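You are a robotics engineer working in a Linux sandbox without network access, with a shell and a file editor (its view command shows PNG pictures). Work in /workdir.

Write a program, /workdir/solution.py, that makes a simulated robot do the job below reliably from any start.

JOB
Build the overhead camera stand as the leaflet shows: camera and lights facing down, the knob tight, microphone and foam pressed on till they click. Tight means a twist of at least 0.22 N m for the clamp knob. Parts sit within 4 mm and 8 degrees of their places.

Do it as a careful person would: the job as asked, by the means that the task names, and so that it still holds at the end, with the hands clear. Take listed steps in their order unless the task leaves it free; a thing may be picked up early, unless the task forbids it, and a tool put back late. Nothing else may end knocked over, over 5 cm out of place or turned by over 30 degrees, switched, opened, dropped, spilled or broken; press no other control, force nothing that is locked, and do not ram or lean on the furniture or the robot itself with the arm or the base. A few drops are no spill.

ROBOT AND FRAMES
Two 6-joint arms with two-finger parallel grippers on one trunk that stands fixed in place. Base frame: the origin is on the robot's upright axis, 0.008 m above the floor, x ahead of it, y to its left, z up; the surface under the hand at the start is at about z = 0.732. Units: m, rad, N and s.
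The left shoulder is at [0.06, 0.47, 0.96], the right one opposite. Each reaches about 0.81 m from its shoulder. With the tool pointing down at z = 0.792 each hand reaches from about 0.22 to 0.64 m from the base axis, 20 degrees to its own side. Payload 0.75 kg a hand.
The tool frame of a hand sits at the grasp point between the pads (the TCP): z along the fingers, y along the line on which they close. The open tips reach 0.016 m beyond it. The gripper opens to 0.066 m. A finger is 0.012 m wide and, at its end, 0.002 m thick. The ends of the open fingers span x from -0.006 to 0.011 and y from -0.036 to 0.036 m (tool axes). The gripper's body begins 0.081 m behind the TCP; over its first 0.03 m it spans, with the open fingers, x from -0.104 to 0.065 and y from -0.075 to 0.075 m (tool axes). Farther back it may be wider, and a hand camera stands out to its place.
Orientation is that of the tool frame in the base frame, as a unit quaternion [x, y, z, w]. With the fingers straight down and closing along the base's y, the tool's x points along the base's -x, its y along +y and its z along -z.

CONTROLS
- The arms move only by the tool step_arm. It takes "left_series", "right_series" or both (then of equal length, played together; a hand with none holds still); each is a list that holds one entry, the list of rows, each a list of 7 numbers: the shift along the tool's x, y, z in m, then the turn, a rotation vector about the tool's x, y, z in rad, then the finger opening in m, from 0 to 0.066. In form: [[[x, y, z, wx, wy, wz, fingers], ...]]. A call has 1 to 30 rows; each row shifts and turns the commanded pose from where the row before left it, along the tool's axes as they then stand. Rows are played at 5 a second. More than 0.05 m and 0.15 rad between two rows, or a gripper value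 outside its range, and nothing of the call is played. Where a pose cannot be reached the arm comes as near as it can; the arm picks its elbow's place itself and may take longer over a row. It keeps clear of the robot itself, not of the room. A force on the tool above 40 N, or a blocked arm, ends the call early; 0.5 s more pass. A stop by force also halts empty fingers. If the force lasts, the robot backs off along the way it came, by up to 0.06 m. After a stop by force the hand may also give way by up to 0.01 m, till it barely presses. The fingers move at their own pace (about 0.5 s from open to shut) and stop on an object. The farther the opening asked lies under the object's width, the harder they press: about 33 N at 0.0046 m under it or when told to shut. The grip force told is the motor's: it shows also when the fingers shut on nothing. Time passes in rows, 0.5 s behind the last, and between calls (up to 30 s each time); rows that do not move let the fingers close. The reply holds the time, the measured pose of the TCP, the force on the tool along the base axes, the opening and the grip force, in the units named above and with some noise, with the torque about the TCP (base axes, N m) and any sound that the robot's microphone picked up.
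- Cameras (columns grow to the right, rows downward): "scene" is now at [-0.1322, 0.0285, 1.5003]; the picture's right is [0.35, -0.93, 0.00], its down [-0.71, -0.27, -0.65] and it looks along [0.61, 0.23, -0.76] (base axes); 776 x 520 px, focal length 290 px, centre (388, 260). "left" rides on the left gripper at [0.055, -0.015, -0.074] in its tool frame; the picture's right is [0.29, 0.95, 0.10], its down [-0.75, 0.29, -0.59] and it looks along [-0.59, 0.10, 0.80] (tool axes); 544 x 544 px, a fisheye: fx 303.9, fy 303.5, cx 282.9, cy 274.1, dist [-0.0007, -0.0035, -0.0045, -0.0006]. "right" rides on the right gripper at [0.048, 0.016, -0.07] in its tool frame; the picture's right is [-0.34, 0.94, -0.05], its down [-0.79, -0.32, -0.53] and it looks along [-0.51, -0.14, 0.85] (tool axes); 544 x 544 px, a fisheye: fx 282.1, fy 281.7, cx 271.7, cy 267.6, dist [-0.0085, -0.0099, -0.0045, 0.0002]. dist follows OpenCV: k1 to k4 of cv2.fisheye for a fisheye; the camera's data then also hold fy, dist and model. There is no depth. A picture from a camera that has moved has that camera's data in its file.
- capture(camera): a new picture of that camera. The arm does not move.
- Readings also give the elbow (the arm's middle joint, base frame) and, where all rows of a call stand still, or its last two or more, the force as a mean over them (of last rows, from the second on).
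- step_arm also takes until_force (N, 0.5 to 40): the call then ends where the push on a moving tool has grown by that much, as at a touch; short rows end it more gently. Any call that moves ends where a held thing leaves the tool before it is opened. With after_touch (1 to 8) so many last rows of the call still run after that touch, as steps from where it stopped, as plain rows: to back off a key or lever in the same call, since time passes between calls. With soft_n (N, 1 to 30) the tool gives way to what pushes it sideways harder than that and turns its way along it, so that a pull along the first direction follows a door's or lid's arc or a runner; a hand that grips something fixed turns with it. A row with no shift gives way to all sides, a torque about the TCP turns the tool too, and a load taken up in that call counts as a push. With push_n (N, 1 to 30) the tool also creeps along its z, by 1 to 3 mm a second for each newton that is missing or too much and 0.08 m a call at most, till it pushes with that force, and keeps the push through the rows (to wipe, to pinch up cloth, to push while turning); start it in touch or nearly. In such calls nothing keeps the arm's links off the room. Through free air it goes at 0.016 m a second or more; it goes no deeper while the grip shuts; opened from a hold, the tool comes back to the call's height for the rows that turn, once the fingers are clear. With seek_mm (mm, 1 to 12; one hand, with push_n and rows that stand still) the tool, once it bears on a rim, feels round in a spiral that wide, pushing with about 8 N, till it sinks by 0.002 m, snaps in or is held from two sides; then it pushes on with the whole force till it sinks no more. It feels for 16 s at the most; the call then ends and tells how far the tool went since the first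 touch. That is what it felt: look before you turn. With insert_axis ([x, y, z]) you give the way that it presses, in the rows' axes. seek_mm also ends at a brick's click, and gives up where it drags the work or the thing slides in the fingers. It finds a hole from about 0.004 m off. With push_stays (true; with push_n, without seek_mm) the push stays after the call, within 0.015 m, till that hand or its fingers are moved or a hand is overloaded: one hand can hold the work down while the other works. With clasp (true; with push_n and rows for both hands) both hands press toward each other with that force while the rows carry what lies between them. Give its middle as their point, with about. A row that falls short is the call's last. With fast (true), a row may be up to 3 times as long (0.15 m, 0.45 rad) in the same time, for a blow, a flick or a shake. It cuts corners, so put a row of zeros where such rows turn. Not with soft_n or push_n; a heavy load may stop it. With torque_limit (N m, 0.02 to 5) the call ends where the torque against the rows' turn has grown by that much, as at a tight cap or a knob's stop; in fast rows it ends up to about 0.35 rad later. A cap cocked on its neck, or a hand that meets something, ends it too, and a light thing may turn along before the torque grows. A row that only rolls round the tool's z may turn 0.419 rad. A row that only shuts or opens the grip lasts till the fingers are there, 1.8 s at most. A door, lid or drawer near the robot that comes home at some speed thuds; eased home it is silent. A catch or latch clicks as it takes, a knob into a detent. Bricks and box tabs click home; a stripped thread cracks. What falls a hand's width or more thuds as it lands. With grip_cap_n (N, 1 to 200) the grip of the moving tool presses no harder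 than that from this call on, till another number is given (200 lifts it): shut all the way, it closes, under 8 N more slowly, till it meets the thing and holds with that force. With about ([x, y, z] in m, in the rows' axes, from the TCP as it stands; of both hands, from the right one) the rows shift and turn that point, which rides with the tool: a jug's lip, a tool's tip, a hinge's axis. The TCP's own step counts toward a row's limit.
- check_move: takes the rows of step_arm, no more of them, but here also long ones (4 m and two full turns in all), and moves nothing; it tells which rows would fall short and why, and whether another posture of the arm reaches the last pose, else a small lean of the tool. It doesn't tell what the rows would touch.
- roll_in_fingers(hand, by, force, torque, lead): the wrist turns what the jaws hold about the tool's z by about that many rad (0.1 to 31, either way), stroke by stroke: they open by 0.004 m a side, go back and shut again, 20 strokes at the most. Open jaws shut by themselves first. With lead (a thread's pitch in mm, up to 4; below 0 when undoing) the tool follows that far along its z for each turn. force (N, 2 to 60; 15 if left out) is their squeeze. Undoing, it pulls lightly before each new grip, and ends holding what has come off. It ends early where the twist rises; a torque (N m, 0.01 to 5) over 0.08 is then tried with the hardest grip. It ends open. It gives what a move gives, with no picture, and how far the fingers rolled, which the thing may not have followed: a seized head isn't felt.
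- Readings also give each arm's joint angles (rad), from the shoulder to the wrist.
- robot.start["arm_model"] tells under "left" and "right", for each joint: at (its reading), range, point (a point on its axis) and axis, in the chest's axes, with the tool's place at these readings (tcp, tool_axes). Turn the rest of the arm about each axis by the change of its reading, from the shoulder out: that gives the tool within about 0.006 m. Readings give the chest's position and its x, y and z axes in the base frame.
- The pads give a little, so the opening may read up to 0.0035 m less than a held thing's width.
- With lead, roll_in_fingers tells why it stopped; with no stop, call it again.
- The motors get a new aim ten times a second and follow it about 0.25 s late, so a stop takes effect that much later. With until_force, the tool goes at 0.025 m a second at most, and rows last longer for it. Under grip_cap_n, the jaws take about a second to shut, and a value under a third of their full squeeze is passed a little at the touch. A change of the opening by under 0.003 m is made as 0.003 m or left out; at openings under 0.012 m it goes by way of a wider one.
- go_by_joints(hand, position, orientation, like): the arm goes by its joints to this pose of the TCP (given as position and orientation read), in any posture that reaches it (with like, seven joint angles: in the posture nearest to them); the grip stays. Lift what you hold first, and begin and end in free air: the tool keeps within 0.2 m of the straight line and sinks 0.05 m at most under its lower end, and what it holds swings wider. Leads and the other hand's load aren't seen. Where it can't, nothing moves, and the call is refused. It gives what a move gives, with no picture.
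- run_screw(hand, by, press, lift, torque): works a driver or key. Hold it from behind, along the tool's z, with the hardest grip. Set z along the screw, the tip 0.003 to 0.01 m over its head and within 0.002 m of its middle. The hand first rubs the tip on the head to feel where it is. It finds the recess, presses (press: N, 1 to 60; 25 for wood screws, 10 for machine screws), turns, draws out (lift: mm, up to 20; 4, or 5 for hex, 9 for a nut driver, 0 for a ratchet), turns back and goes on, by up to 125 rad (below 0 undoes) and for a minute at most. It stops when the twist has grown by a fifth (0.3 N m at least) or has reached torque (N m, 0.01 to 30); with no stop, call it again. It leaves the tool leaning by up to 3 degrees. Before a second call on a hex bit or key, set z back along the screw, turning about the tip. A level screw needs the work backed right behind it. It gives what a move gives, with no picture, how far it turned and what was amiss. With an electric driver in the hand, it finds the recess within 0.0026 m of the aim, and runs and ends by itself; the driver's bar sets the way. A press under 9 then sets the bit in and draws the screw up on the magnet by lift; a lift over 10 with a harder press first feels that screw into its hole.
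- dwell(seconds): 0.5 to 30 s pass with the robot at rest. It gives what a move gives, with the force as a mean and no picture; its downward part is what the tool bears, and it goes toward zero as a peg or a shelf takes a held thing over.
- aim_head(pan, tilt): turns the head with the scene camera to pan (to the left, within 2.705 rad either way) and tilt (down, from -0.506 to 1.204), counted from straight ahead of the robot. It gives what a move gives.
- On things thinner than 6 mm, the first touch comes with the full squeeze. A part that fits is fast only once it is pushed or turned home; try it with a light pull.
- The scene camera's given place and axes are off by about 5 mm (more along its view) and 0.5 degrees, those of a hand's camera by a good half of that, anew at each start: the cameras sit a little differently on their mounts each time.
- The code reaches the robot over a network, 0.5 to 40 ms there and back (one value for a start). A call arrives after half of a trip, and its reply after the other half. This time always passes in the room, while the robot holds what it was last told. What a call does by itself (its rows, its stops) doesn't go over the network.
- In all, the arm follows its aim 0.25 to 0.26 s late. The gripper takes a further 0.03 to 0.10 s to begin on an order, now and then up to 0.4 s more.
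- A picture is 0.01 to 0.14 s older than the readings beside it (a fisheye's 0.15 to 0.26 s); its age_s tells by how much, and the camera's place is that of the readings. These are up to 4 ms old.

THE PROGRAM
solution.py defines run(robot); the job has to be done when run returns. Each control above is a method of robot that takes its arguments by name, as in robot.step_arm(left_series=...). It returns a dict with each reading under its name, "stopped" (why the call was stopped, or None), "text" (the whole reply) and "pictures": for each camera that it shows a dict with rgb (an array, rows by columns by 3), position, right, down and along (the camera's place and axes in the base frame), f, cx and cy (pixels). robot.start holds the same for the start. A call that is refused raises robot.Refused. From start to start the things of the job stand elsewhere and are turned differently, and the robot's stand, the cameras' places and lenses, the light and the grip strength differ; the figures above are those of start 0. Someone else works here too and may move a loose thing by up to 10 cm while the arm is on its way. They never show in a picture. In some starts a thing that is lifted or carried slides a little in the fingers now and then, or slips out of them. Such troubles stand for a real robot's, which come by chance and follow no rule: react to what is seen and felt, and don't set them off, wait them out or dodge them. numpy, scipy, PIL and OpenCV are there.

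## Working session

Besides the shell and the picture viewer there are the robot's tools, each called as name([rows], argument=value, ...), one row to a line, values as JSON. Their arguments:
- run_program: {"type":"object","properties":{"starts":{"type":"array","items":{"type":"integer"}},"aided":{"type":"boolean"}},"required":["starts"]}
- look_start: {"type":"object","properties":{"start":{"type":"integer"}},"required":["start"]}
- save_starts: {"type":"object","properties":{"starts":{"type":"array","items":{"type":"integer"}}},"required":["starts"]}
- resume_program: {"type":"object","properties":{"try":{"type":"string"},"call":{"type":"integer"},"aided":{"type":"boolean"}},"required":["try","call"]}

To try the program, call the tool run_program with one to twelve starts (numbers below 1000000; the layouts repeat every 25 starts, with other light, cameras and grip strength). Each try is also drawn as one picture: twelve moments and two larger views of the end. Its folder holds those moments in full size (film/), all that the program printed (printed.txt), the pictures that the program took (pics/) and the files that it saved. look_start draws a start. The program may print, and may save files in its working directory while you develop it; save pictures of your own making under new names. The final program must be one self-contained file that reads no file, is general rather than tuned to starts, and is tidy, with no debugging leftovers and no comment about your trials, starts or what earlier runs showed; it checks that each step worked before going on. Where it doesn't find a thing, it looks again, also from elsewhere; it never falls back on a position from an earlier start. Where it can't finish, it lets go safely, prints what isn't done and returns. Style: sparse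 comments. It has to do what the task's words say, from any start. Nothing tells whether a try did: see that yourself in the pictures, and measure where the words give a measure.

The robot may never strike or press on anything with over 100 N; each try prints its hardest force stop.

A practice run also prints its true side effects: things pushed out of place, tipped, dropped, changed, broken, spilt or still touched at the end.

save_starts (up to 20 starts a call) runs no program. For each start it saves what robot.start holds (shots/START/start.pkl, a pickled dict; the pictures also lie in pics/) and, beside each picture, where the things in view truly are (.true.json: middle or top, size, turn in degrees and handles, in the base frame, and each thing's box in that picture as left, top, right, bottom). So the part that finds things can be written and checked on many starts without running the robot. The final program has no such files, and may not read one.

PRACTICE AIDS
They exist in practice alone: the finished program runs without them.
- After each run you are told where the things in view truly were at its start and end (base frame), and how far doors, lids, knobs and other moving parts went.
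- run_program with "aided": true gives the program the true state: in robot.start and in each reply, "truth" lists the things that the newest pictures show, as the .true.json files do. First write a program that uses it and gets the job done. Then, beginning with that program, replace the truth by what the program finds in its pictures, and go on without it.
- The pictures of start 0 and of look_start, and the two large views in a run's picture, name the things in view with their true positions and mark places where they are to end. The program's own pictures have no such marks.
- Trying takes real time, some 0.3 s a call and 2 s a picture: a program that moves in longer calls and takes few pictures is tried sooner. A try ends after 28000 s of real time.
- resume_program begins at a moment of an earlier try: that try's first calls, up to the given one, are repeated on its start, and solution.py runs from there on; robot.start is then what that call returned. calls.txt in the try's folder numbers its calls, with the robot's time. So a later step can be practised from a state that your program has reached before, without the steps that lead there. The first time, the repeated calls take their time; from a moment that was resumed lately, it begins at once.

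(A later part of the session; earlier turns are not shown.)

```bash
cd /workdir && ls && wc -l src/*.py dev/*.py && cat src/j_build.py
```

```text
__pycache__
dev
mk.sh
pics
runs
shots
solution.py
src
start0
tmp
   120 src/a_geom.py
   140 src/b_shape.py
   235 src/c_parts.py
   180 src/d_view.py
   219 src/e_arm.py
   235 src/f_world.py
   135 src/g_space.py
   146 src/h_plan.py
   290 src/i_find.py
   534 src/j_build.py
    20 dev/an1.py
    20 dev/an10.py
    12 dev/an11.py
    23 dev/an12.py
    12 dev/an13.py
    20 dev/an14.py
    14 dev/an15.py
    24 dev/an16.py
    28 dev/an17.py
    19 dev/an18.py
    15 dev/an19.py
    26 dev/an2.py
    19 dev/an20.py
    25 dev/an21.py
    15 dev/an22.py
    16 dev/an23.py
     6 dev/an24.py
    14 dev/an25.py
    20 dev/an26.py
    11 dev/an27.py
    15 dev/an3.py
    22 dev/an4.py
    28 dev/an5.py
    14 dev/an6.py
    22 dev/an7.py
    11 dev/an8.py
    29 dev/an9.py
    23 dev/ck.py
    46 dev/data.py
    65 dev/dbg.py
    38 dev/e1.py
    24 dev/e2.py
   106 dev/e3.py
    17 dev/e4.py
    23 dev/e5.py
    49 dev/e6.py
    18 dev/e7.py
    16 dev/e8.py
    10 dev/ed.py
    31 dev/fit0.py
    20 dev/lib.py
    13 dev/main.py
    12 dev/mis.py
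   104 dev/models.py
    11 dev/mont.py
    44 dev/plan25.py
    27 dev/replay.py
     6 dev/resume.py
     8 dev/sc.py
    17 dev/sum.py
    28 dev/u.py
    96 dev/v0.py
    88 dev/x0.py
  3674 total


# ---------------------------------------------------------------- handling parts

class Handler(Scout):
    """Plans the grasps for a part, picks it up, keeps an eye on it and puts it down."""

    def carrier(self, thing):
        return self.things[thing.kind.seat[0]]

    def seat(self, thing):
        return self.carrier(thing).pose @ pose(p=np.array(thing.kind.seat[1:]) * self.world.scale * MM)

    def nearest_seat(self, thing):
        """The seated pose of a part that is turned the least against its present one."""
        seats = self.seat(thing) @ thing.twins
        return seats[(seats * thing.pose)[:, :3, :3].sum((1, 2)).argmax()]

    def misfit(self, thing):
        """How far a part is beside its seat, above it and turned against it."""
        seat, T = self.seat(thing), thing.pose
        D = inv(seat) @ T @ inv(self.nearest_seat(thing)) @ seat
        return norm(D[:2, 3]), D[2, 3], norm(rotvec(D[:3, :3])) if thing.kind.keyed else angle(D[:3, 2], Z)

    def engaged(self, thing):
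        """How far the part has to rise to be clear of its seat."""
        aside, above, _ = self.misfit(thing)
        return max(0, thing.kind.heights[0] * self.world.scale - above) if aside < 0.015 and above > -0.01 else 0

    def goals(self, thing):
        rise, _, drop = thing.kind.heights * self.world.scale
        return [Place(thing, self.seat(thing) @ S, rise, drop) for S in spins(24)[:4 if thing.kind.sides == 6 else 1]]

    def stops(self, thing, rests):
        """Free places on the base and the board where a part can be put down and gripped anew."""
        space, places = Space(self.world, self.arms[0], [thing], alone=True), []
        on_base = np.array([(x, y, 12) for x in (-60, 0, 60) for y in (-75, -120)]) * self.world.scale * MM
        on_board = [(x, y, 0) for x in np.arange(-0.3, 0.31, 0.02) for y in np.linspace(-0.115, 0.115, 11)]
        spots = np.vstack([apply(self.base.pose, on_base), apply(self.board.pose, on_board)])
        spots = spots[space.clearance(spots[:, None] + 0.025 * Z, 0) > 0.022]
        costs = (4 * norm(spots[:, :2] - [0.38, 0], axis=1) - 12 * space.clearance(spots[:, None] + 0.06 * Z, 0)
                 - 8 * space.clearance(spots[:, None] + 0.15 * Z, 0) + 1.5)
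        corners = load_balls(thing, np.eye(4))[:, :3]
        for R in rests:
            count = 1 if abs(R[2, 2]) > 0.99 and not thing.kind.sides else 9
            for T in thing.around(np.zeros(3), spins(count)[:, :3, :3] @ R):
                T = moved(T, spots - apply(T, thing.shape.points)[:, 2].min() * Z)
                outline = apply(T, corners[::1 + len(corners) // 60])
                outline[..., 2] = spots[:, 2:] + 0.012
                open_costs = np.where(space.clearance(outline, 0) > 0.0105, costs, np.inf)
                for _ in range(4 if count > 1 else 16):
                    i = open_costs.argmin()
                    if np.isfinite(open_costs[i]):
                        places.append(Place(thing, T[i], cost=costs[i]))
                    open_costs[norm(spots - spots[i], axis=1) < (0.12 if count > 1 else 0.055)] = np.inf
        return places

    def plan(self, thing):
        """The stances that bring a part from where it is to its seat, if there are any."""
        def uprightness(R):
            return (R @ thing.twins[:, :3, :3])[:, 2, 2].max()

        rests, stops = sorted(thing.rests, key=lambda R: -round(uprightness(R), 1)), []
        rests = rests[:1] + [R for R in rests[1:] if uprightness(R) > -0.5 and uprightness(thing.pose[:3, :3]) < 0.8]
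        for rough, enough in ((False, 14), (False, 30), (True, np.inf)):
            planner = Planner(self.world, thing, self.goals(thing), stops, self.engaged(thing), rough)
            if planner.solve() < enough:
                break
            stops = stops or self.stops(thing, rests)
        log("plan", thing.name, [(s.arm.name, s.T[:3, 3], "lean %.0f" % (angle((s.T @ s.grasp.T)[:3, 2], -Z) / DEG), "w %.0f" % (s.grasp.width / MM), round(float(s.cost), 1)) for s in planner.stances])
        return planner.stances

    def examine(self, thing):
        """Makes sure from close by how a loose part lies, and looks for it again if it is gone."""
        distance = 0.14 + 0.7 * thing.shape.radius
        for elevation, side in ((65, 0.7), (45, -0.7), (75, -0.7), (50, 0.7)):
            if not self.find([thing]):
                break
            view = self.look(thing.middle, distance, elevation=elevation * DEG)
            self.scan(view, thing)
            if self.recognise(view, thing, thing.middle, 0.025, [thing.pose]):
                bearing = heading(thing.middle - view.pose[:3, 3]) + side
                view = self.look(thing.middle, distance, elevation=(110 - elevation) * DEG, bearing=bearing)
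                self.scan(view, thing)
                if self.track(view, thing) is not False:
                    return True
            self.world.forget(thing)
            self.scan(view)
        return False

    def approach(self, stance, T):
        self.park(self.other(stance.arm))
        self.go(stance.arm, stance.arm.joints(T, stance.q), spread=False)

    def grip(self, thing, stance):
        world, arm, grasp = self.world, stance.arm, stance.grasp

        def aim(back):
            return thing.pose @ thing.twins[stance.twin] @ grasp.T @ pose(p=-back * Z)

        thing.tried.append(grasp.T)
        thing.clicked = False
        arm.set_fingers(stance.opening)
        self.approach(stance, aim(2.2 * stance.hover))
        seen = []
        for back in (stance.hover, 0):
            world.loosen(thing, doubt_of(1.5 * MM, 0.015))
            seen.append(self.track(world.capture(arm), thing))
            if seen[-1] is False and not any(seen):
                raise Trouble(f"the {thing.name} isn't where it was")
            arm.glide(aim(back))
        if arm.force[2] > 9:
            raise Trouble(f"the fingers met something at the {thing.name}")
        arm.settle(aim(0), PINCH, 0.7 * MM, MM, 0.015, 4)
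        log_arm(arm, "at part", arm.error(aim(0), PINCH) * 1000)
        arm.set_fingers(0)
        log_arm(arm, "closed", grasp.width * 1000)
        if not (0.3 if thing.name == "foam" or not grasp.firm else 0.78) * grasp.width < arm.width < grasp.width + 3 * MM:
            raise Trouble(f"the fingers didn't close well on the {thing.name}")
        thing.trail.append(np.r_[thing.middle[:2], world.table_height + 0.02])
        world.put(thing, thing.pose, doubt_of(1.5 * MM, 0.03), arm)
        arm.grasp = grasp

    def lift(self, thing, height):
        arm, engaged = thing.parent, self.engaged(thing)
        arm.glide(moved(arm.pose, (engaged + height) * (self.seat(thing)[:3, 2] if engaged else Z)), free=not engaged)
        self.check_hold(thing)

    def check_hold(self, thing):
        """Sights a part in the fingers, where it may have slid or turned, and returns the view."""
        world, arm = self.world, thing.parent
        if arm.width < 2 * MM:
            raise Trouble(f"the {thing.name} slipped out")
        view = world.capture(arm)
        world.loosen(thing, doubt_of(0.6 * MM, 0.015), apply(inv(thing.local), PINCH))
        swings = np.r_[0, np.linspace(-1.6, 1.6, 16)]
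        self.track(view, thing, [turned(thing.pose, rot(a * arm.pose[:3, 1]), arm.pinch) for a in swings])
        closing = thing.local[1, :3]
        square = unit(closing.round() if thing.kind.keyed else closing * [1, 1, 0])
        if arm.grasp.firm and angle(square, closing) < 0.2:
            information = np.pad(np.eye(3) - np.outer(closing, closing), (3, 0)) / 0.02 ** 2
            world.pin(thing, np.r_[0, 0, 0, np.cross(square, closing)], information)
        return view

    def lower(self, thing, aim, goal, stride, force=5):
        """Lowers a held part step by step to the goal, or till it bears on something, and returns its height."""
        arm, wanted = thing.parent, np.inf
        while (height := -arm.error(aim(0), thing.local[:3, 3])[2]) > goal and not thing.clicked:
            if height > wanted and (arm.force[2] > force or height - wanted > (1.5 + force) * MM):
                break
            wanted = wanted - 2.5 * MM if height > wanted + 3 * MM else min(wanted - 2 * MM, max(height - stride, goal - MM))
            arm.glide(aim(wanted), 0.03, free=False)
            log_arm(arm, "h %.1f" % (wanted / MM), arm.error(aim(wanted), thing.local[:3, 3]) * 1000)
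        return height

    def release(self, thing, stance, T, parent=None):
        arm = stance.arm
        arm.relax()
        self.world.put(thing, T, doubt_of(1.5 * MM, 0.025), parent)
        arm.set_fingers(stance.opening)
        arm.glide(arm.pose @ pose(p=-2.2 * stance.hover * Z))

    def set_down(self, thing, stance):
        def aim(height):
            return moved(stance.T, height * Z) @ inv(thing.local)

        self.approach(stance, aim(stance.hover))
        self.scan(self.check_hold(thing))
        self.keep_to(stance, aim(stance.hover))
        self.lower(thing, aim, -1.5 * MM, 8 * MM, 3.5)
        self.release(thing, stance, thing.pose)

    def keep_to(self, stance, T):
        """Goes to an aim that was corrected by sight, unless it has changed too much for the plan to hold."""
        error = stance.arm.error(T, PINCH)
        if norm(error[:3]) > 0.03 or norm(error[3:]) > 0.15:
            raise Trouble(f"the {stance.arm.held.name} or its place has shifted")
        stance.arm.glide(T)

    def put_aside(self, thing):
        """Puts a held part down wherever it can be done."""
        thing.parent.grasp.firm = True
        for rests in (thing.rests, [(DOWN @ thing.local)[:3, :3]]):
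            planner = Planner(self.world, thing, self.stops(thing, rests))
            if planner.solve() < np.inf:
                return self.set_down(thing, planner.stances[0])
        raise Trouble(f"there is no room to put the {thing.name} down")

    def recover(self):
        """Brings the hands into free air after a mishap, and finds out what they still hold."""
        for arm in self.arms:
            thing, arm.intent = arm.held, []
            with contextlib.suppress(Trouble):
                arm.resync()
                if thing:
                    aside, above, _ = self.misfit(thing)
                    rise, mouth, _ = thing.kind.heights
                    if aside < 0.015 and -0.01 < above < (mouth - 4 * MM if arm.width > 2 * MM else rise + 0.02):
                        self.world.put(thing, thing.pose, doubt_of(2 * MM, 0.03), self.carrier(thing))
                    elif arm.width <= 2 * MM:
                        self.world.forget(thing)
                if not arm.held and not arm.opening:
                    arm.set_fingers(arm.width + 0.01)
                cramped = Space(self.world, arm).around_arm(arm.q) < 8 * MM
                if arm.held:
                    self.lift(thing, 0.012 * cramped)
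                elif cramped:
                    arm.glide(arm.pose @ pose(p=-0.025 * Z))


# ---------------------------------------------------------------- building

STEPS = [["post"], ["yoke"], ["spacer"], ["boom"], ["washer"], ["knob"],
         ["battery", "first light", "second light", "weight", "camera"], ["microphone"], ["foam"]]
PROBES = np.vstack([np.zeros((3, 3)), 0.7 * spins(6)[[0, 2, 4, 1, 3, 5], :3, 0], 1.4 * spins(12)[1::2, :3, 0]]) * MM
THREAD = 1.25 * MM / (2 * np.pi)
TIGHT = 0.4


class Insertion:
    """Sights a held part over its seat with both hands' cameras, feels it in, lets go and checks it."""

    def __init__(self, builder, thing, stance):
        self.builder, self.world, self.thing, self.stance, self.arm = builder, builder.world, thing, stance, stance.arm
        self.rise, self.mouth, self.drop = thing.kind.heights * self.world.scale
        self.spin, self.aside, self.cameras = inv(builder.seat(thing)) @ stance.place.T, np.zeros(3), [self.arm]
        self.world.put(thing, thing.pose @ inv(thing.twins[stance.twin]), doubt_of(MM, 0.02), self.arm)

    def aim(self, height):
        return self.builder.seat(self.thing) @ pose(p=self.aside + height * Z) @ self.spin @ inv(self.thing.local)

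    def lower(self, goal, stride, force):
        return self.builder.lower(self.thing, self.aim, goal, stride, force)

    def watch(self):
        """Brings the other hand's camera to see the seat from a new side."""
        arm, other, last = self.arm, self.builder.other(self.arm), self.cameras[-1]
        point = apply(self.builder.seat(self.thing), self.mouth * Z)
        arm.intent = [arm.joints(T, arm.q) for T in (self.aim(self.rise / 2), self.aim(0), self.aim(0) @ pose(p=-0.045 * Z))]
        with contextlib.suppress(Trouble):
            self.builder.position(other, point, 0.13, elevation=25 * DEG, across=unit(point - last.eye(last.q)[:3, 3]))
            self.cameras = [arm, other]
        arm.intent = []

    def sight(self, needed=True):
        builder, thing = self.builder, self.thing
        builder.unsettle()
        seen = builder.sight_stand(builder.check_hold(thing))
        for view in map(self.world.capture, self.cameras[1:]):
            seen += builder.sight_stand(view)
            builder.track(view, thing)
        if True not in seen and (needed or False in seen):
            builder.find_stand()
            raise Trouble("the stand isn't where it was")

    def sunk_below(self, height):
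        self.builder.sight_stand(self.builder.check_hold(self.thing))
        aside, above, askew = self.builder.misfit(self.thing)
        log("   entered %.1f %.1f %.1f" % (aside / MM, above / MM, askew / DEG))
        return above < height and aside < 3 * MM and askew < 5 * DEG

    def enter(self, level):
        """Probes round the aim till the part sinks past a level at which it may catch."""
        thing, arm, rim = self.thing, self.arm, level
        stiff = thing.kind.clicks or thing is self.builder.knob
        for count, self.aside in enumerate(PROBES):
            arm.glide(self.aim(rim + 4 * MM))
            if count % 3 == 2:
                self.watch()
            self.sight()
            self.builder.keep_to(self.stance, self.aim(rim + 2.5 * MM))
            arm.settle(self.aim(rim + 2 * MM), thing.local[:3, 3], (0.35 if level == self.mouth else 1) * MM, 1.5 * MM, 0.01)
            log_arm(arm, "over %.1f" % (rim / MM), self.aside * 1000, arm.error(self.aim(rim + 2 * MM), thing.local[:3, 3]) * 1000)
            height = self.lower(rim - 2.7 * MM, 4 * MM, 8 if stiff else 5)
            if thing.clicked or height < rim - 1.9 * MM and self.sunk_below(rim - 1.7 * MM):
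                if level > self.mouth:
                    return
                self.lower(self.drop + 2 * MM, 12 * MM, 7)
                self.lower(self.drop - 0.7 * MM, 3 * MM, 3.5)
                if stiff or self.sunk_below(max(self.drop + 1.8 * MM, level - 0.01)):
                    return
            rim = np.clip(height, rim, level + 1.5 * MM)
            arm.glide(moved(arm.pose, 6 * MM * Z), free=False)
        raise Trouble(f"the {thing.name} doesn't go in")

    def carry_out(self):
        builder, thing, stance = self.builder, self.thing, self.stance
        builder.approach(stance, self.aim(self.rise + stance.hover))
        self.sight(needed=False)
        builder.keep_to(stance, self.aim(self.rise + 8 * MM))
        self.watch()
        for level in sorted({self.rise, self.mouth}, reverse=True):
            self.enter(level)
        if thing.kind.clicks:
            builder.press(thing)
        rest = builder.misfit(thing)[1] if thing is builder.knob else 0
        builder.release(thing, stance, builder.seat(thing) @ self.spin @ pose(p=rest * Z), builder.carrier(thing))
        builder.inspect(thing, self.cameras)


class Builder(Handler):
    def __init__(self, robot):
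        super().__init__(robot)
        self.knob, self.done = self.things["knob"], []

    def stand(self):
        return [thing for thing in self.world.things if thing.known and thing.rides_on(self.base)]

    def unsettle(self):
        """Allows for what a touch may have done to the stand."""
        self.world.loosen(self.base, doubt_of([MM, MM, 0], [0, 0, 0.008]))
        for thing in self.stand()[1:]:
            self.world.loosen(thing, doubt_of(0.15 * MM, [0.003, 0.003, 0.012]), np.zeros(3))
            change = gap(thing.pose, self.nearest_seat(thing))
            if thing.name in self.done and norm(change[:3]) < 3 * MM:
                self.world.pin(thing, change, doubt_of(1 / (0.6 * MM), 0))

    def sight_stand(self, view, leave_out=None):
        return [self.track(view, thing) for thing in self.stand() if thing is not leave_out]

    def find_stand(self):
        for distance in (0.26, 0.36):
            view = self.look(self.base.middle, distance, elevation=45 * DEG)
            if self.recognise(view, self.base, self.base.middle, 0.11, [self.base.pose], 0.5):
                return

    def seated(self, thing):
        aside, above, askew = self.misfit(thing)
        log("  misfit", thing.name, "%.1f %.1f %.1f" % (aside / MM, above / MM, askew / DEG))
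        return aside < 3 * MM and -4 * MM < above < (11.5 if thing is self.knob else 2.4) * MM and askew < 6 * DEG

    def placed(self, thing):
        return thing in self.stand() and self.seated(thing)

    def inspect(self, thing, cameras=()):
        """Looks at a part from two sides, and tells whether it sits in its place."""
        def views():
            yield from map(self.world.capture, cameras)
            for arm, elevation in zip(self.arms * 2, (35, 35, 65, 65)):
                with contextlib.suppress(Trouble):
                    yield self.look(thing.middle, 0.14 + 0.5 * thing.shape.radius, [arm], elevation=elevation * DEG)

        heights, seen = np.arange(0, thing.kind.heights[0] + 0.01, 0.012), 0
        for view in views():
            self.unsettle()
            self.sight_stand(view, thing)
            seen += bool(self.track(view, thing, [thing.pose, *moved(self.seat(thing), heights[:, None] * Z)]))
            if seen > 1 and self.seated(thing):
                return True
        if not seen:
            self.world.forget(thing)
        return self.placed(thing)

    def locate(self, thing):
        """Looks for a part on the table, and then at its seat."""
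        if self.examine(thing):
            return
        self.world.put(thing, self.seat(thing), doubt_of(2 * MM, 0.03), self.carrier(thing))
        self.inspect(thing)

    def press(self, thing):
        """Presses a held part home, harder and harder till it clicks."""
        arm = thing.parent
        for force in range(6, 40, 4):
            if not thing.clicked and arm.force[2] < 31:
                arm.push(thing.middle, -force * self.seat(thing)[:3, 2])
                log_arm(arm, "press %d" % force, np.array(self.misfit(thing)) * 1000)

    def advance(self, thing):
        """Takes a part one move nearer to its seat."""
        if thing.parent not in self.arms:
            stances, unpressed = self.plan(thing), self.placed(thing)
            if not stances:
                raise Trouble("no grasp brings it to its place")
            self.grip(thing, stances[0])
            if unpressed:
                self.press(thing)
                self.release(thing, stances[0], thing.pose, self.carrier(thing))
                return self.inspect(thing)
            self.lift(thing, stances[0].hover)
            log("   in hand vs plan", gap(inv(thing.twins[stances[0].twin] @ stances[0].grasp.T), thing.local) * 1000)
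        stances = self.plan(thing)
        if not stances:
            self.put_aside(thing)
        elif len(stances) > 1:
            self.set_down(thing, stances[0])
        else:
            Insertion(self, thing, stances[0]).carry_out()

    def mount(self, thing):
        """Brings a part to its seat, and starts over from wherever a mishap leaves it."""
        reason, patience = "it didn't stay in its place", 14
        while not (self.placed(thing) and thing.clicked >= thing.kind.clicks):
            if patience <= 0:
                raise Trouble(f"the {thing.name} isn't mounted: {reason}")
            patience -= 1
            log_checkpoint(self, thing.name)
            try:
                if not (thing.known and thing.parent):
                    self.locate(thing)
                if thing.known:
                    self.advance(thing)
                else:
                    reason, patience = "it can't be found", patience - 6
            except Trouble as trouble:
                reason = str(trouble)
                log("TROUBLE", reason)
                thing.tried += 2 * thing.tried[-1:]
                self.recover()
                if thing in self.stand():
                    self.inspect(thing)

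    def plan_strokes(self):
        """The arm, grasp and headings with which the knob turns the farthest in one go."""
        best, centre = (0, None), pose(p=self.knob.pose[:3, 3])
        for arm, lean in itertools.product(self.arms, np.arange(-60, 61, 10) * DEG):
            grasp = pose(p=14 * MM * self.world.scale * Z) @ turn(1, lean) @ DOWN @ pose(p=-PINCH)
            yaws = np.arange(6.3, -6.3, -0.1)
            tools = centre @ turn(2, yaws) @ grasp
            q = arm.postures(moved(tools, 0.012 * Z))[:, 0]
            good = (strain(q) < 4) & (Space(self.world, arm, [self.knob], alone=True).around_hand(tools, WIDEST) > 3 * MM)
            good[1:] &= abs(np.diff(q, axis=0)).max(1) < 0.25
            for run in np.split(np.arange(len(yaws)), np.flatnonzero(~good)):
                if len(run) > 5 and (worth := len(run) / (1 + 0.4 * strain(q[run[1:]]).mean() + abs(lean))) > best[0]:
                    best = worth, (arm, grasp, yaws[run[1:]], q[run[1:]])
        if not best[0]:
            raise Trouble("no hand can turn the knob")
        log("strokes", best[1][0].name, angle(best[1][1][:3, 2], -Z) / DEG, len(best[1][2]))
        return best[1]

    def stroke(self, arm, grasp, yaws, twists):
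        """Grips the knob, turns it through the headings and tells whether it has come tight."""
        world, knob, post = self.world, self.knob, self.carrier(self.knob)

        def aim(yaw, height=0.0):
            return pose(swing(Z, post.pose[:3, 2]), knob.pose[:3, 3] + height * Z) @ turn(2, yaw) @ grasp

        view = world.capture(arm)
        self.unsettle()
        self.sight_stand(view, knob)
        if not self.track(view, knob, knob.pose @ spins(24)[:4]) or not self.seated(knob):
            raise Trouble("the knob isn't where it was")
        arm.glide(aim(yaws[0]))
        arm.settle(aim(yaws[0]), PINCH, 0.7 * MM, 1.5 * MM, 0.015, 3)
        arm.set_fingers(0)
        log_arm(arm, "knob", arm.error(aim(yaws[0]), PINCH) * 1000)
        if not 0.024 < arm.width < 0.037:
            raise Trouble("the fingers didn't close well on the knob")
        at, rises = 0, [0]
        while at < len(yaws) - 1 and not (tight := rises[-1] > TIGHT or min(rises[-5:]) > 0.7 * TIGHT):
            at = min(at + (1 if rises[-1] > 0.15 else 4), len(yaws) - 1)
            arm.glide(aim(yaws[at], (yaws[at] - yaws[0]) * THREAD - 2 * MM), 0.06, free=False)
            twists.append((arm.torque + np.cross(arm.pose[:3, 3] - knob.middle, arm.force))[2])
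            rises.append(twists[-1] - np.median(twists))
        log("   twists", np.median(twists), (np.array(rises) * 100).astype(int).tolist(), "F", arm.force * 1.0)
        arm.relax()
        arm.set_fingers(WIDEST)
        swept = yaws[at] - yaws[0]
        world.put(knob, knob.pose @ moved(turn(2, swept), swept * THREAD * Z), doubt_of(0.6 * MM, [0.01, 0.01, 0.1]), post)
        arm.glide(aim(yaws[at], 0.012))
        if not tight:
            arm.travel(arm.postures(aim(yaws[at::-1], 0.012))[::-1][::5][::-1, 0])
        return tight

    def tighten(self):
        reason, twists = "it keeps turning", [0.07] * 5
        for _ in range(4):
            log_checkpoint(self, "tighten")
            try:
                arm, grasp, yaws, q = self.plan_strokes()
                self.park(self.other(arm))
                arm.set_fingers(WIDEST)
                self.go(arm, q[0])
                for _ in range(int(62 / np.ptp(yaws)) + 1):
                    if self.stroke(arm, grasp, yaws, twists):
                        if self.inspect(self.knob, [arm]) and self.misfit(self.knob)[1] < 3 * MM:
                            return
                        raise Trouble("it sticks before it is down")
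            except Trouble as trouble:
                reason = str(trouble)
                log("TROUBLE", reason)
                self.recover()
                if not (self.knob.known and self.inspect(self.knob)):
                    self.mount(self.knob)
        raise Trouble(f"the knob isn't tight: {reason}")

    def review(self):
        """Looks over the parts that merely lie in their seats, and marks those as undone that have left them."""
        self.park(*self.arms)
        for arm in self.arms:
            with contextlib.suppress(Trouble):
                self.position(arm, self.things["yoke"].middle, 0.22, elevation=35 * DEG)
        for name in self.done[self.done.index("knob") + 1:]:
            if not (self.things[name].known and self.inspect(self.things[name], self.arms)):
                self.done.remove(name)

    def build(self):
        """Takes the leaflet's steps in their order."""
        sought = self.parts
        for steps in (STEPS[:-2], STEPS):
            for _ in range(3):
                pending = [self.things[name] for step in steps for name in step if name not in self.done]
                for thing in pending:
                    self.find(sought)
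                    sought = [part for part in sought if part.known]
                    self.mount(thing)
                    if thing is self.knob:
                        self.tighten()
                    self.done.append(thing.name)
                if pending:
                    self.review()
            if len(self.done) < sum(map(len, steps)):
                raise Trouble("parts keep leaving their seats")

    def withdraw(self):
        for arm in self.arms * 2:
            try:
                if arm.held:
                    self.put_aside(arm.held)
                self.park(arm)
            except Trouble:
                self.recover()


def run(robot):
    builder = Builder(robot)
    try:
        builder.prepare()
        builder.build()
    except Trouble as trouble:
        print(f"Stopped: {trouble}.")
    builder.withdraw()
    left = [name for step in STEPS for name in step if name not in builder.done]
    print("Not done: " + ", ".join(left) + "." if left else "The stand is built.")
```

```bash
cd /workdir && cat src/a_geom.py src/b_shape.py src/c_parts.py
```

```text
"""Builds the overhead camera stand.

The parts are found by colour and located by fitting their edges in the hand cameras' pictures. One Kalman
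filter holds their poses together with the arms' joint offsets, the camera mounts and the kit's size.
Each part is then picked (and regripped if need be), sighted over its seat, lowered by feel and checked.
"""
import contextlib
import functools
import heapq
import itertools

import cv2
import numpy as np
from scipy.spatial import ConvexHull
from scipy.spatial.transform import Rotation

MM = 0.001
DEG = np.pi / 180
X, Y, Z = np.eye(3)
norm = np.linalg.norm


class Trouble(Exception):
    """A step did not work."""


# ---------------------------------------------------------------- geometry

def unit(v):
    v = np.asarray(v, float)
    return v / np.maximum(norm(v, axis=-1, keepdims=True), 1e-12)


def rot(vector):
    return cv2.Rodrigues(np.asarray(vector, float))[0]


def rotvec(R):
    return Rotation.from_matrix(R).as_rotvec()


def pose(R=np.eye(3), p=np.zeros(3)):
    T = np.zeros(np.broadcast_shapes(np.shape(R)[:-2], np.shape(p)[:-1]) + (4, 4))
    T[..., :3, :3], T[..., :3, 3], T[..., 3, 3] = R, p, 1
    return T


def turn(axis, angles):
    """Poses turned about a coordinate axis (0, 1 or 2)."""
    i, j = (axis + 1) % 3, (axis + 2) % 3
    T = np.tile(np.eye(4), np.shape(angles) + (1, 1))
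    T[..., i, i] = T[..., j, j] = np.cos(angles)
    T[..., j, i] = np.sin(angles)
    T[..., i, j] = -T[..., j, i]
    return T


def spins(count):
    return turn(2, np.arange(count) * 2 * np.pi / count)


def inv(T):
    R = np.swapaxes(T[..., :3, :3], -1, -2)
    return pose(R, -(R @ T[..., :3, 3:])[..., 0])


def apply(T, points):
    shift = T[..., None, :3, 3] if np.ndim(points) > 1 else T[..., :3, 3]
    return np.asarray(points) @ np.swapaxes(T[..., :3, :3], -1, -2) + shift


def moved(T, shift):
    return pose(T[..., :3, :3], T[..., :3, 3] + shift)


def turned(T, R, pivot):
    return pose(R, pivot - R @ pivot) @ T


def step(d):
    """The pose of a shift and a rotation vector."""
    return pose(rot(d[3:]), d[:3])


def gap(A, B):
    """The step from A to B in the axes of A."""
    D = inv(A) @ B
    return np.r_[D[:3, 3], rotvec(D[:3, :3])]


def skew(v):
    return np.array([[0, -v[2], v[1]], [v[2], 0, -v[0]], [-v[1], v[0], 0]])


def adjoint(T):
    A = np.zeros((6, 6))
    A[:3, :3] = A[3:, 3:] = T[:3, :3]
    A[:3, 3:] = skew(T[:3, 3]) @ T[:3, :3]
    return A


def swing(a, b):
    """The shortest rotation from direction a to direction b."""
    return rot(unit(np.cross(a, b) + 1e-11 * X) * angle(a, b))


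def angle(a, b):
    return np.arctan2(norm(np.cross(a, b), axis=-1), np.sum(np.multiply(a, b), -1))


def heading(v):
    return np.arctan2(v[..., 1], v[..., 0])


def ramp(value, zero, one):
    return np.clip((value - zero) / (one - zero), 0, 1)


def wrap(a, period=2 * np.pi):
    return (a + period / 2) % period - period / 2


# ---------------------------------------------------------------- shapes

class Shape:
    """A part as convex solids, sampled edges and coloured spots. Built in mm, kept in m."""

    def __init__(self, scale, pitch=2.0):
        self.k, self.pitch = scale * MM, pitch
        self.edges = np.zeros((0, 14))      # point, tangent, two face normals, drawn (1) or sunk (-1), number
        self.spots = np.zeros((0, 7))       # point, normal, colour
        self.solids, self.corners, self.cones = [], [], []

    def _edge(self, points, tangents, n1, n2, line=False):
        rows = np.zeros((len(points), 14))
        rows[:, :3], rows[:, 3:6], rows[:, 6:9], rows[:, 9:12] = points * self.k, tangents, n1, n2
        rows[:, 12:] = line, len(self.edges)
        self.edges = np.vstack([self.edges, rows])

    def segment(self, a, b, n1=Z, n2=Z, line=False):
        a, b = np.array(a, float), np.array(b, float)
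        length = norm(b - a)
        n = int(np.ceil(2 * (length / self.pitch) ** 0.7))
        end = min(0.3, 1.5 / length)
        self._edge(a + np.linspace(end, 1 - end, n)[:, None] * (b - a), unit(b - a), n1, n2, line)

    def circle(self, x, y, r, z, face=1, wall=0):
        n = int(np.ceil(4 * (np.pi * r / self.pitch) ** 0.7)) + 4
        a = np.arange(n) * 2 * np.pi / n
        out = np.c_[np.cos(a), np.sin(a), 0 * a]
        self._edge([x, y, z] + r * out, np.cross(Z, out), face * Z, wall * out if wall else face * Z)

    def outline(self, x0, x1, y0, y1, z, face=1, sunk=False):
        ring = [(x0, y0, z), (x1, y0, z), (x1, y1, z), (x0, y1, z)]
        for a, b in zip(ring, np.roll(ring, -1, 0)):
            self.segment(a, b, face * Z, face * Z, -sunk)

    def solid(self, corners):
        corners = np.array(corners, float) * self.k
        self.corners.append(corners)
        self.solids.append(np.unique(ConvexHull(corners).equations.round(7), axis=0))

    def prism(self, ring, z0, z1, foot=True):
        ring = np.c_[ring, np.zeros(len(ring))]
        after = np.roll(ring, -1, 0)
        walls = unit(np.cross(after - ring, Z))
        for a, b, wall, before in zip(ring, after, walls, np.roll(walls, 1, 0)):
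            self.segment(a + z1 * Z, b + z1 * Z, Z, wall)
            if foot:
                self.segment(a + z0 * Z, b + z0 * Z, -Z, wall)
            self.segment(a + z0 * Z, a + z1 * Z, before, wall)
        self.solid(np.vstack([ring + z0 * Z, ring + z1 * Z]))

    def box(self, x0, x1, y0, y1, z0, z1, foot=True):
        (x0, x1), (y0, y1) = sorted((x0, x1)), sorted((y0, y1))
        self.prism([(x0, y0), (x1, y0), (x1, y1), (x0, y1)], z0, z1, foot)

    def tray(self, x, y, half_x, half_y, z0, z1, wall=2.8):
        for k in (-1, 1):
            self.box(x + k * half_x, x + k * (half_x - wall), y - half_y, y + half_y, z0, z1, foot=False)
            for j in (-1, 1):
                self.box(x + k * (half_x - wall), x + k * 0.46 * half_x, y + j * half_y, y + j * (half_y - wall),
                         z0, z1, foot=False)

    def round(self, r, z0, z1, x=0, y=0, top=None, rims=(-1, 1)):
        top = top or r
        for face in rims:
            self.circle(x, y, *((top, z1) if face > 0 else (r, z0)), face, 1)
        self.cones.append(np.array([x, y, r, top, z0, z1]) * self.k)
        self.solid([(x + s * np.cos(a), y + s * np.sin(a), z)
                    for a in np.arange(12) * np.pi / 6 for s, z in ((r, z0), (top, z1))])

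    def paint(self, colour, points, normals=Z):
        rows = np.zeros((len(points), 7))
        rows[:, :3], rows[:, 3:6], rows[:, 6] = np.array(points) * self.k, normals, COLOURS.index(colour)
        self.spots = np.vstack([self.spots, rows])

    def paint_ring(self, colour, r, z, face=1, x=0, y=0, n=10):
        a = (np.arange(n) + 0.5) * 2 * np.pi / n
        out = np.c_[np.cos(a), np.sin(a), 0 * a]
        self.paint(colour, [x, y, z] + r * out, face * Z if face else out)

    def finish(self, prune=True):
        """Drops the edges that lie inside the part or on a joint between its solids."""
        e, keep = self.edges, np.ones(len(self.edges), bool)
        n1, n2 = e[:, 6:9], e[:, 9:12]
        for probe in (0.6 * n1 - 0.2 * n2, 0.6 * n2 - 0.2 * n1):
            keep &= depth_in(self.solids, e[:, :3] + probe * MM) < 0
        self.edges = e[keep | (e[:, 12] < 0) | (not prune)]
        self.points = np.vstack(self.corners)
        self.middle = (self.points.min(0) + self.points.max(0)) / 2
        self.radius = norm(self.points - self.middle, axis=1).max()
        return self

    def seen_from(self, eye):
        """The edge samples that show from a point given in the part's frame."""
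        e = self.edges
        ray = unit(eye - e[:, :3])
        f1, f2 = (ray * e[:, 6:9]).sum(1), (ray * e[:, 9:12]).sum(1)
        rows = [e[np.maximum(f1, f2) > 0.12]]
        for i, (x, y, r0, r1, z0, z1) in enumerate(self.cones):
            d = norm(eye[:2] - [x, y])
            r = r0 + (r1 - r0) * (eye[2] - z0) / (z1 - z0)
            if d < 1.15 * abs(r) or d < 0.3 * abs(eye[2] - z0):
                continue
            u = np.linspace(0.15, 0.85, max(2, int((z1 - z0) / self.k / self.pitch)))[:, None]
            for side in (-1, 1):
                out = rot(Z * (heading(eye - [x, y, 0]) + side * np.arccos(r / d)))[:, 0]
                a, b = [x, y, z0] + r0 * out, [x, y, z1] + r1 * out
                rest = np.r_[unit(b - a), out, out, 0, -2 * i - 1 - (side > 0)]
                rows.append(np.c_[a + u * (b - a), np.tile(rest, (len(u), 1))])
        e = np.vstack(rows)
        lifted = e[:, :3] + 1.5 * MM * e[:, 6:9] * (e[:, 12:13] < 0)
        return e[~hidden(self.solids, eye, lifted, -0.25 * MM)]


def stack(solids):
    return np.vstack(solids), np.cumsum([0] + [len(s) for s in solids[:-1]])


def placed(solids, T):
    back = inv(T)
    return [s @ back for s in solids]


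def depth_in(solids, points):
    """How deep each point lies in the nearest solid; negative outside."""
    planes, starts = stack(solids)
    return -np.maximum.reduceat(points @ planes[:, :3].T + planes[:, 3], starts, 1).min(1)


def hidden(solids, eye, points, margin):
    if not solids or not len(points):
        return np.zeros(len(points), bool)
    planes, starts = stack(solids)
    slope = ((points - eye) @ planes[:, :3].T).astype(np.float32) + 1e-12
    t = (margin - planes[:, :3] @ eye - planes[:, 3]).astype(np.float32) / slope
    enter = np.maximum.reduceat(np.where(slope < 0, t, 0), starts, 1)
    leave = np.minimum.reduceat(np.where(slope > 0, t, 1), starts, 1)
    return (np.maximum(enter, 0) < np.minimum(leave, 1)).any(1)


# ---------------------------------------------------------------- the kit
# Sizes in mm. Each part's z is up as built, its y points to the stand's rear and its origin is at its foot.

COLOURS = ("dark", "pale", "red", "orange", "yellow", "green", "blue", "steel")


def draw_board(m):
    m.box(-400, 400, -160, 160, -8, 0, foot=False)
    ribs = [(x, y, 20, 3) for x in (-350, -190) for y in (36, 82)] + [(x, 108, 4, 12) for x in (-330, -210)]
    for x, y, a, b in ribs + [(180, 63, 18, 3), (180, -110, 30, 3), (279, -103, 6, 15), (325, -103, 2, 15)]:
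        m.box(x - a, x + a, y - b, y + b, 0.7, 8)
    m.round(8, 0, 7, -235, -30, rims=())


def draw_leaflet(m):
    face = unit([0, -270, 130])
    corners = [(-213, 0, 0), (213, 0, 0), (213, 130, 270), (-213, 130, 270)]
    for a, b in zip(corners, np.roll(corners, -1, 0)):
        m.segment(a, b, face, face)
    m.solid(corners + [(-213, 196, 0), (213, 196, 0)])
    m.paint("pale", [(x, 130 * u, 270 * u) for x in (-195, -100, 0, 100, 195) for u in (0.06, 0.3, 0.6, 0.85)], face)


def draw_base(m):
    m.box(-99.7, 99.7, -151.7, 27.7, 2.8, 12)
    m.box(-18.6, 18.6, -18.6, 18.6, 12, 67.3)
    m.outline(-10.1, 10.1, -10.1, 10.1, 66.1, sunk=True)
    for x in range(-80, 81, 20):
        m.segment((x, -144, 12), (x, -20, 12), line=True)
    for y in range(-132, -31, 20):
        m.segment((-92, y, 12), (92, y, 12), line=True)
    m.tray(62, 0, 28.5, 19.5, 12, 17.6)
    m.paint("dark", [(x, y, 12) for x in (-90, -50, 50, 90) for y in (-142, -82, -42, 23)])


def draw_post(m):
    m.box(-10, 10, -10, 10, 0, 150.3)
    m.box(-6, 6, -6, 6, 150.3, 207, foot=False)
    m.round(3.75, 207, 222.7, rims=(1,))
    for side in spins(4)[:, :3, 0]:
        m.paint("steel", [(10 if z < 150 else 6) * side + z * Z for z in range(8, 205, 16)], side)


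def draw_hub(m, height, colour):
    m.box(-13.95, 13.95, -13.95, 13.95, 0.3, height - 0.3)
    for z, face in ((0.3, -1), (height - 0.3, 1)):
        m.outline(-6.15, 6.15, -6.15, 6.15, z, face)
        m.paint_ring(colour, 11, z, face, n=8)
    for side in spins(4)[:, :3, 0]:
        m.paint(colour, [14 * side + k * np.cross(side, Z) + height / 2 * Z for k in (-8, 8)], side)


def draw_yoke(m):
    draw_hub(m, 22, "red")
    m.box(-92, 92, -28, -13.95, 0.3, 7.4)
    for k in (-1, 1):
        m.box(68 * k, 92 * k, -53, -28, 0.3, 7.4)
        m.box(58 * k, 102 * k, -97, -53, 0.3, 7.4)
        for z, face in ((0.3, -1), (7.4, 1)):
            m.circle(80 * k, -75, 15.45, z, face)
            m.paint("red", [(x * k, y, z) for x, y in ((25, -21), (55, -21), (80, -21), (80, -45), (64, -91),
                                                      (96, -91), (64, -59), (96, -59))], face * Z)


def draw_boom(m):
    draw_hub(m, 22, "blue")
    m.box(-12, 12, 13.95, 69.7, 0.3, 7.6)
    m.box(-12, 12, -76.2, -13.95, 0.3, 7.6)
    m.box(-32.8, 32.8, -123.8, -76.2, 0.3, 7)
    m.round(3.6, 7.6, 31.3, y=56, rims=(1,))
    m.round(3.2, 7.6, 17, y=-48, rims=(1,))
    m.tray(0, -100, 32.8, 23.8, 7, 13.6)
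    for z, face in ((0.3, -1), (7.6, 1)):
        m.circle(12.2, -100, 12.45, min(z, 7), face)
        m.paint("blue", [(x, y, z) for x in (-8, 8) for y in (64, 30, -30, -65)]
                + [(-22, -88, z), (-22, -112, z), (-8, -100, z), (24, -116, z), (24, -84, z)], face * Z)


def draw_spacer(m):
    draw_hub(m, 14, "dark")


def draw_ring(m, radius, height, bore, colour):
    m.round(radius, 0, height)
    m.paint_ring(colour, radius, height / 2, 0)
    for z, face in ((0, -1), (height, 1)):
        m.circle(0, 0, bore, z, face)
        m.paint_ring(colour, 0.7 * radius, z, face)


def draw_washer(m):
    draw_ring(m, 12, 3, 4.3, "steel")


def draw_weight(m):
    draw_ring(m, 19, 18, 4.5, "yellow")


def draw_knob(m):
    m.prism(17 * spins(6)[:, :2, 0], 8, 20)
    m.round(9, 0, 8, rims=(-1,))
    m.circle(0, 0, 4.15, 20)
    m.paint_ring("dark", 10, 20)
    m.paint_ring("dark", 12, 8, -1)
    m.paint_ring("dark", 14.8, 14, 0, n=6)


def draw_puck(m):
    m.round(20, 9.6, 27.3)
    m.round(14.8, 0.3, 9.6, rims=(-1,))
    m.circle(0, 0, 5.1, 28)
    m.paint_ring("dark", 13, 27.3)
    m.paint_ring("dark", 20, 18, 0)
    m.paint_ring("yellow", 2, 28, n=4)
    m.paint_ring("pale", 14.8, 4, 0)
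    m.paint_ring("pale", 8, 0.3, -1)


def draw_battery(m):
    m.box(-25, 25, -16, 16, 0.5, 17.6)
    m.outline(-10.3, 10.3, -4.75, 4.75, 17.8)
    for colour, z, face in (("pale", 17.8, 1), ("green", 0.5, -1)):
        m.paint(colour, [(x, y, z) for x in np.linspace(-7, 7, 6) for y in (-2, 0, 2)], face * Z)
    for k in (-1, 1):
        m.paint("green", [(x, y, 9 + 8.6 * k) for x in (-18, 0, 18) for y in (-11, 11)], k * Z)
        m.paint("green", [(x, 16 * k, 9) for x in (-18, 0, 18)], k * Y)
        m.paint("green", [(25 * k, y, 9) for y in (-9, 9)], k * X)


def draw_camera(m):
    m.box(-28.7, 28.7, -19.9, 19.9, 8.2, 30.5)
    m.round(11.7, 0, 8.2, x=12.2, rims=(-1,))
    m.outline(-25.4, 15.6, -16.2, 16.2, 31)
    m.circle(22, 9.1, 3.1, 31)
    m.paint("dark", [(x, y, 31) for x in (-21, -5, 10) for y in (-10, 10)])
    m.paint("pale", [(22, y, 30.5) for y in (-14, -8, -2)])
    m.paint_ring("red", 0.5, 31, x=22, y=9.1, n=2)
    for k in (-1, 1):
        m.paint("pale", [(x, 20 * k, 20) for x in (-18, 0, 18)], k * Y)
        m.paint("pale", [(29 * k, y, 20) for y in (-10, 10)], k * X)
        m.paint("pale", [(x, 10 * k, 8.2) for x in (-22, -10)], -Z)


def draw_microphone(m):
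    m.round(9, 0, 26)
    m.round(5.9, 26, 37, rims=(-1,))
    m.round(5.9, 37, 39, top=4, rims=(1,))
    m.circle(0, 0, 3.6, 0, -1)
    for colour, radius, z in (("pale", 9, 6), ("pale", 9, 19), ("dark", 5.9, 30), ("dark", 5.9, 35)):
        m.paint_ring(colour, radius, z, 0)
    m.paint_ring("dark", 2, 39, n=3)


def draw_foam(m):
    m.round(12, 0, 19)
    m.round(12, 19, 25, top=8.9, rims=(1,))
    m.circle(0, 0, 6.2, 0, -1)
    for radius, z, face in ((12, 5, 0), (12, 15, 0), (5, 25, 1), (9, 0, -1)):
        m.paint_ring("orange", radius, z, face)


def finger_shape(opening):
    m = Shape(1, 1.5)
    for k in (-1, 1):
        a, b, c, d, e, f, g, h, *root = (np.array([x, k * (y + opening / MM / 2), z]) for x, y, z in (
            (-1.5, -0.1, 16), (8.6, -0.1, 16), (-17.6, 4.3, -30), (17.2, 4.8, -30), (8.6, 1.45, 16), (17.2, 22.7, -30),
            (-1.5, 1.45, 16), (-17.6, 22.7, -30), (-24, 2, -54), (-24, 24, -54), (22, 2, -42), (22, 25, -42),
            (30, 0, -53), (30, 24, -53), (24, 0, -80), (24, 24, -80)))
        flank = unit(np.cross(Y, b - d))
        m.segment(a, c, -k * Y, -X)
        m.segment(b, d, -k * Y, flank)
        m.segment(e, f, flank, k * unit(np.cross(e - f, X)))
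        m.segment(a, b, -k * Y, Z)
        m.solid([a, b, c, d, e, f, g, h])
        m.solid([c, d, f, h] + root[:4])
        m.solid(root)
    return m.finish(prune=False)


class Kind:
    """What a part looks like, where it goes and how it may be held.

    seat: the part that carries it and its place there; rise: how far above that it first meets its seat,
    of which lead is a loose fit; drop: how far above its seat it has to be let go; clicks: it is a push fit;
    sides: turns about z that leave it the same (0: round); flips: it fits either way up;
    floors: how many of its solids are too flat to hide anything;
    grips: middle, closing axis and width of each pinch, with how far the fingertips reach past the middle.
    """

    def __init__(self, draw, colours, seat=None, rise=0, sides=1, grips=(), flips=False, pitch=1.5,
                 lead=0, drop=0, clicks=False, floors=0):
        self.draw, self.seat, self.sides, self.grips, self.pitch = draw, seat, sides, grips, pitch
        self.heights, self.clicks, self.floors = np.array([rise, rise - lead, drop]) * MM, clicks, floors
        self.colours = [COLOURS.index(colour) for colour in colours.split()]
        self.keyed = sides in (1, 2, 4)
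        self.twins = spins(sides or 24)
        if flips:
            self.twins = np.concatenate([self.twins, self.twins @ turn(0, np.pi)])


HUB_GRIPS = [((0, -1, 12), X, 28, 7), ((0, 0, 16), Y, 28, 4), ((0, 0, 17), X, 28, 2)]
PUCK_GRIPS = [((0, 0, 19), Y, 40, 4), ((0, 0, 22), Y, 40, 2)]
KIT = {
    "board": Kind(draw_board, "", pitch=5, floors=12),
    "leaflet": Kind(draw_leaflet, "pale", pitch=7),
    "base": Kind(draw_base, "dark", pitch=3, floors=1),
    "post": Kind(draw_post, "pale", ("base", 0, 0, 12), 55.5, 4,
                 [((0, 0, z), Y, 20, b) for z, b in ((100, 6), (125, 6), (78, 5), (110, 2), (140, 2), (50, 2), (25, 2))],
                 pitch=2.5),
    "yoke": Kind(draw_yoke, "red", ("post", 0, 0, 150.2), 72.8, 1,
                 HUB_GRIPS + [((x, -21, 4), Y, 14, 2) for x in (-40, 40)], pitch=3, lead=16),
    "spacer": Kind(draw_spacer, "dark", ("post", 0, 0, 172.3), 50.7, 4, [((0, 0, 7), Y, 28, 2), ((0, 0, 11), Y, 28, 1)],
                   flips=True, lead=16),
    "boom": Kind(draw_boom, "blue", ("post", 0, 0, 186.4), 36.6, 1,
                 HUB_GRIPS + [((0, y, 4), X, 24, 2) for y in (-30, -62)], pitch=2.5, lead=16),
    "washer": Kind(draw_washer, "pale", ("post", 0, 0, 208.4), 14.6, 0, [((0, 0, 1.5), Y, 24, b) for b in (2.5, 0.9)],
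                   flips=True, drop=4),
    "knob": Kind(draw_knob, "dark", ("post", 0, 0, 211.4), 11.6, 6,
                 [((0, 0, z), axis, 33.5, b) for z, b in ((14, 5), (16, 2)) for axis in (Y, X)]),
    "battery": Kind(draw_battery, "green", ("base", 62, 0, 13.3), 4.5, 2,
                    [((0, 0, 11), Y, 32, 2), ((0, 0, 12), X, 50, 2)] + [((x, 0, 13), Y, 32, 2) for x in (-16, 16)]
                    + [((0, y, 13), X, 50, 2) for y in (-10, 10)]),
    "first light": Kind(draw_puck, "dark", ("yoke", 80, -75, -2.2), 9.5, 0, PUCK_GRIPS),
    "second light": Kind(draw_puck, "dark", ("yoke", -80, -75, -2.2), 9.5, 0, PUCK_GRIPS),
    "weight": Kind(draw_weight, "yellow", ("boom", 0, 56, 8), 24, 0, [((0, 0, 9), Y, 38, 3), ((0, 0, 13), Y, 38, 2)],
                   flips=True),
    "camera": Kind(draw_camera, "pale dark", ("boom", 0, -100, 0.7), 7, 1,
                   [((0, 0, 22), Y, 40, 4), ((0, 0, 23), X, 58, 4)] + [((x, 0, 24), Y, 40, 3) for x in (-15, 15)]),
    "microphone": Kind(draw_microphone, "pale dark", ("boom", 0, -48, 8), 10, 0,
                       [((0, 0, z), Y, 18, b) for z, b in ((16, 4), (20, 2), (8, 2))], clicks=True),
    "foam": Kind(draw_foam, "orange", ("microphone", 0, 0, 26), 13, 0, [((0, 0, 12), Y, 24, 5), ((0, 0, 15), Y, 24, 2)],
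                 clicks=True),
}
```

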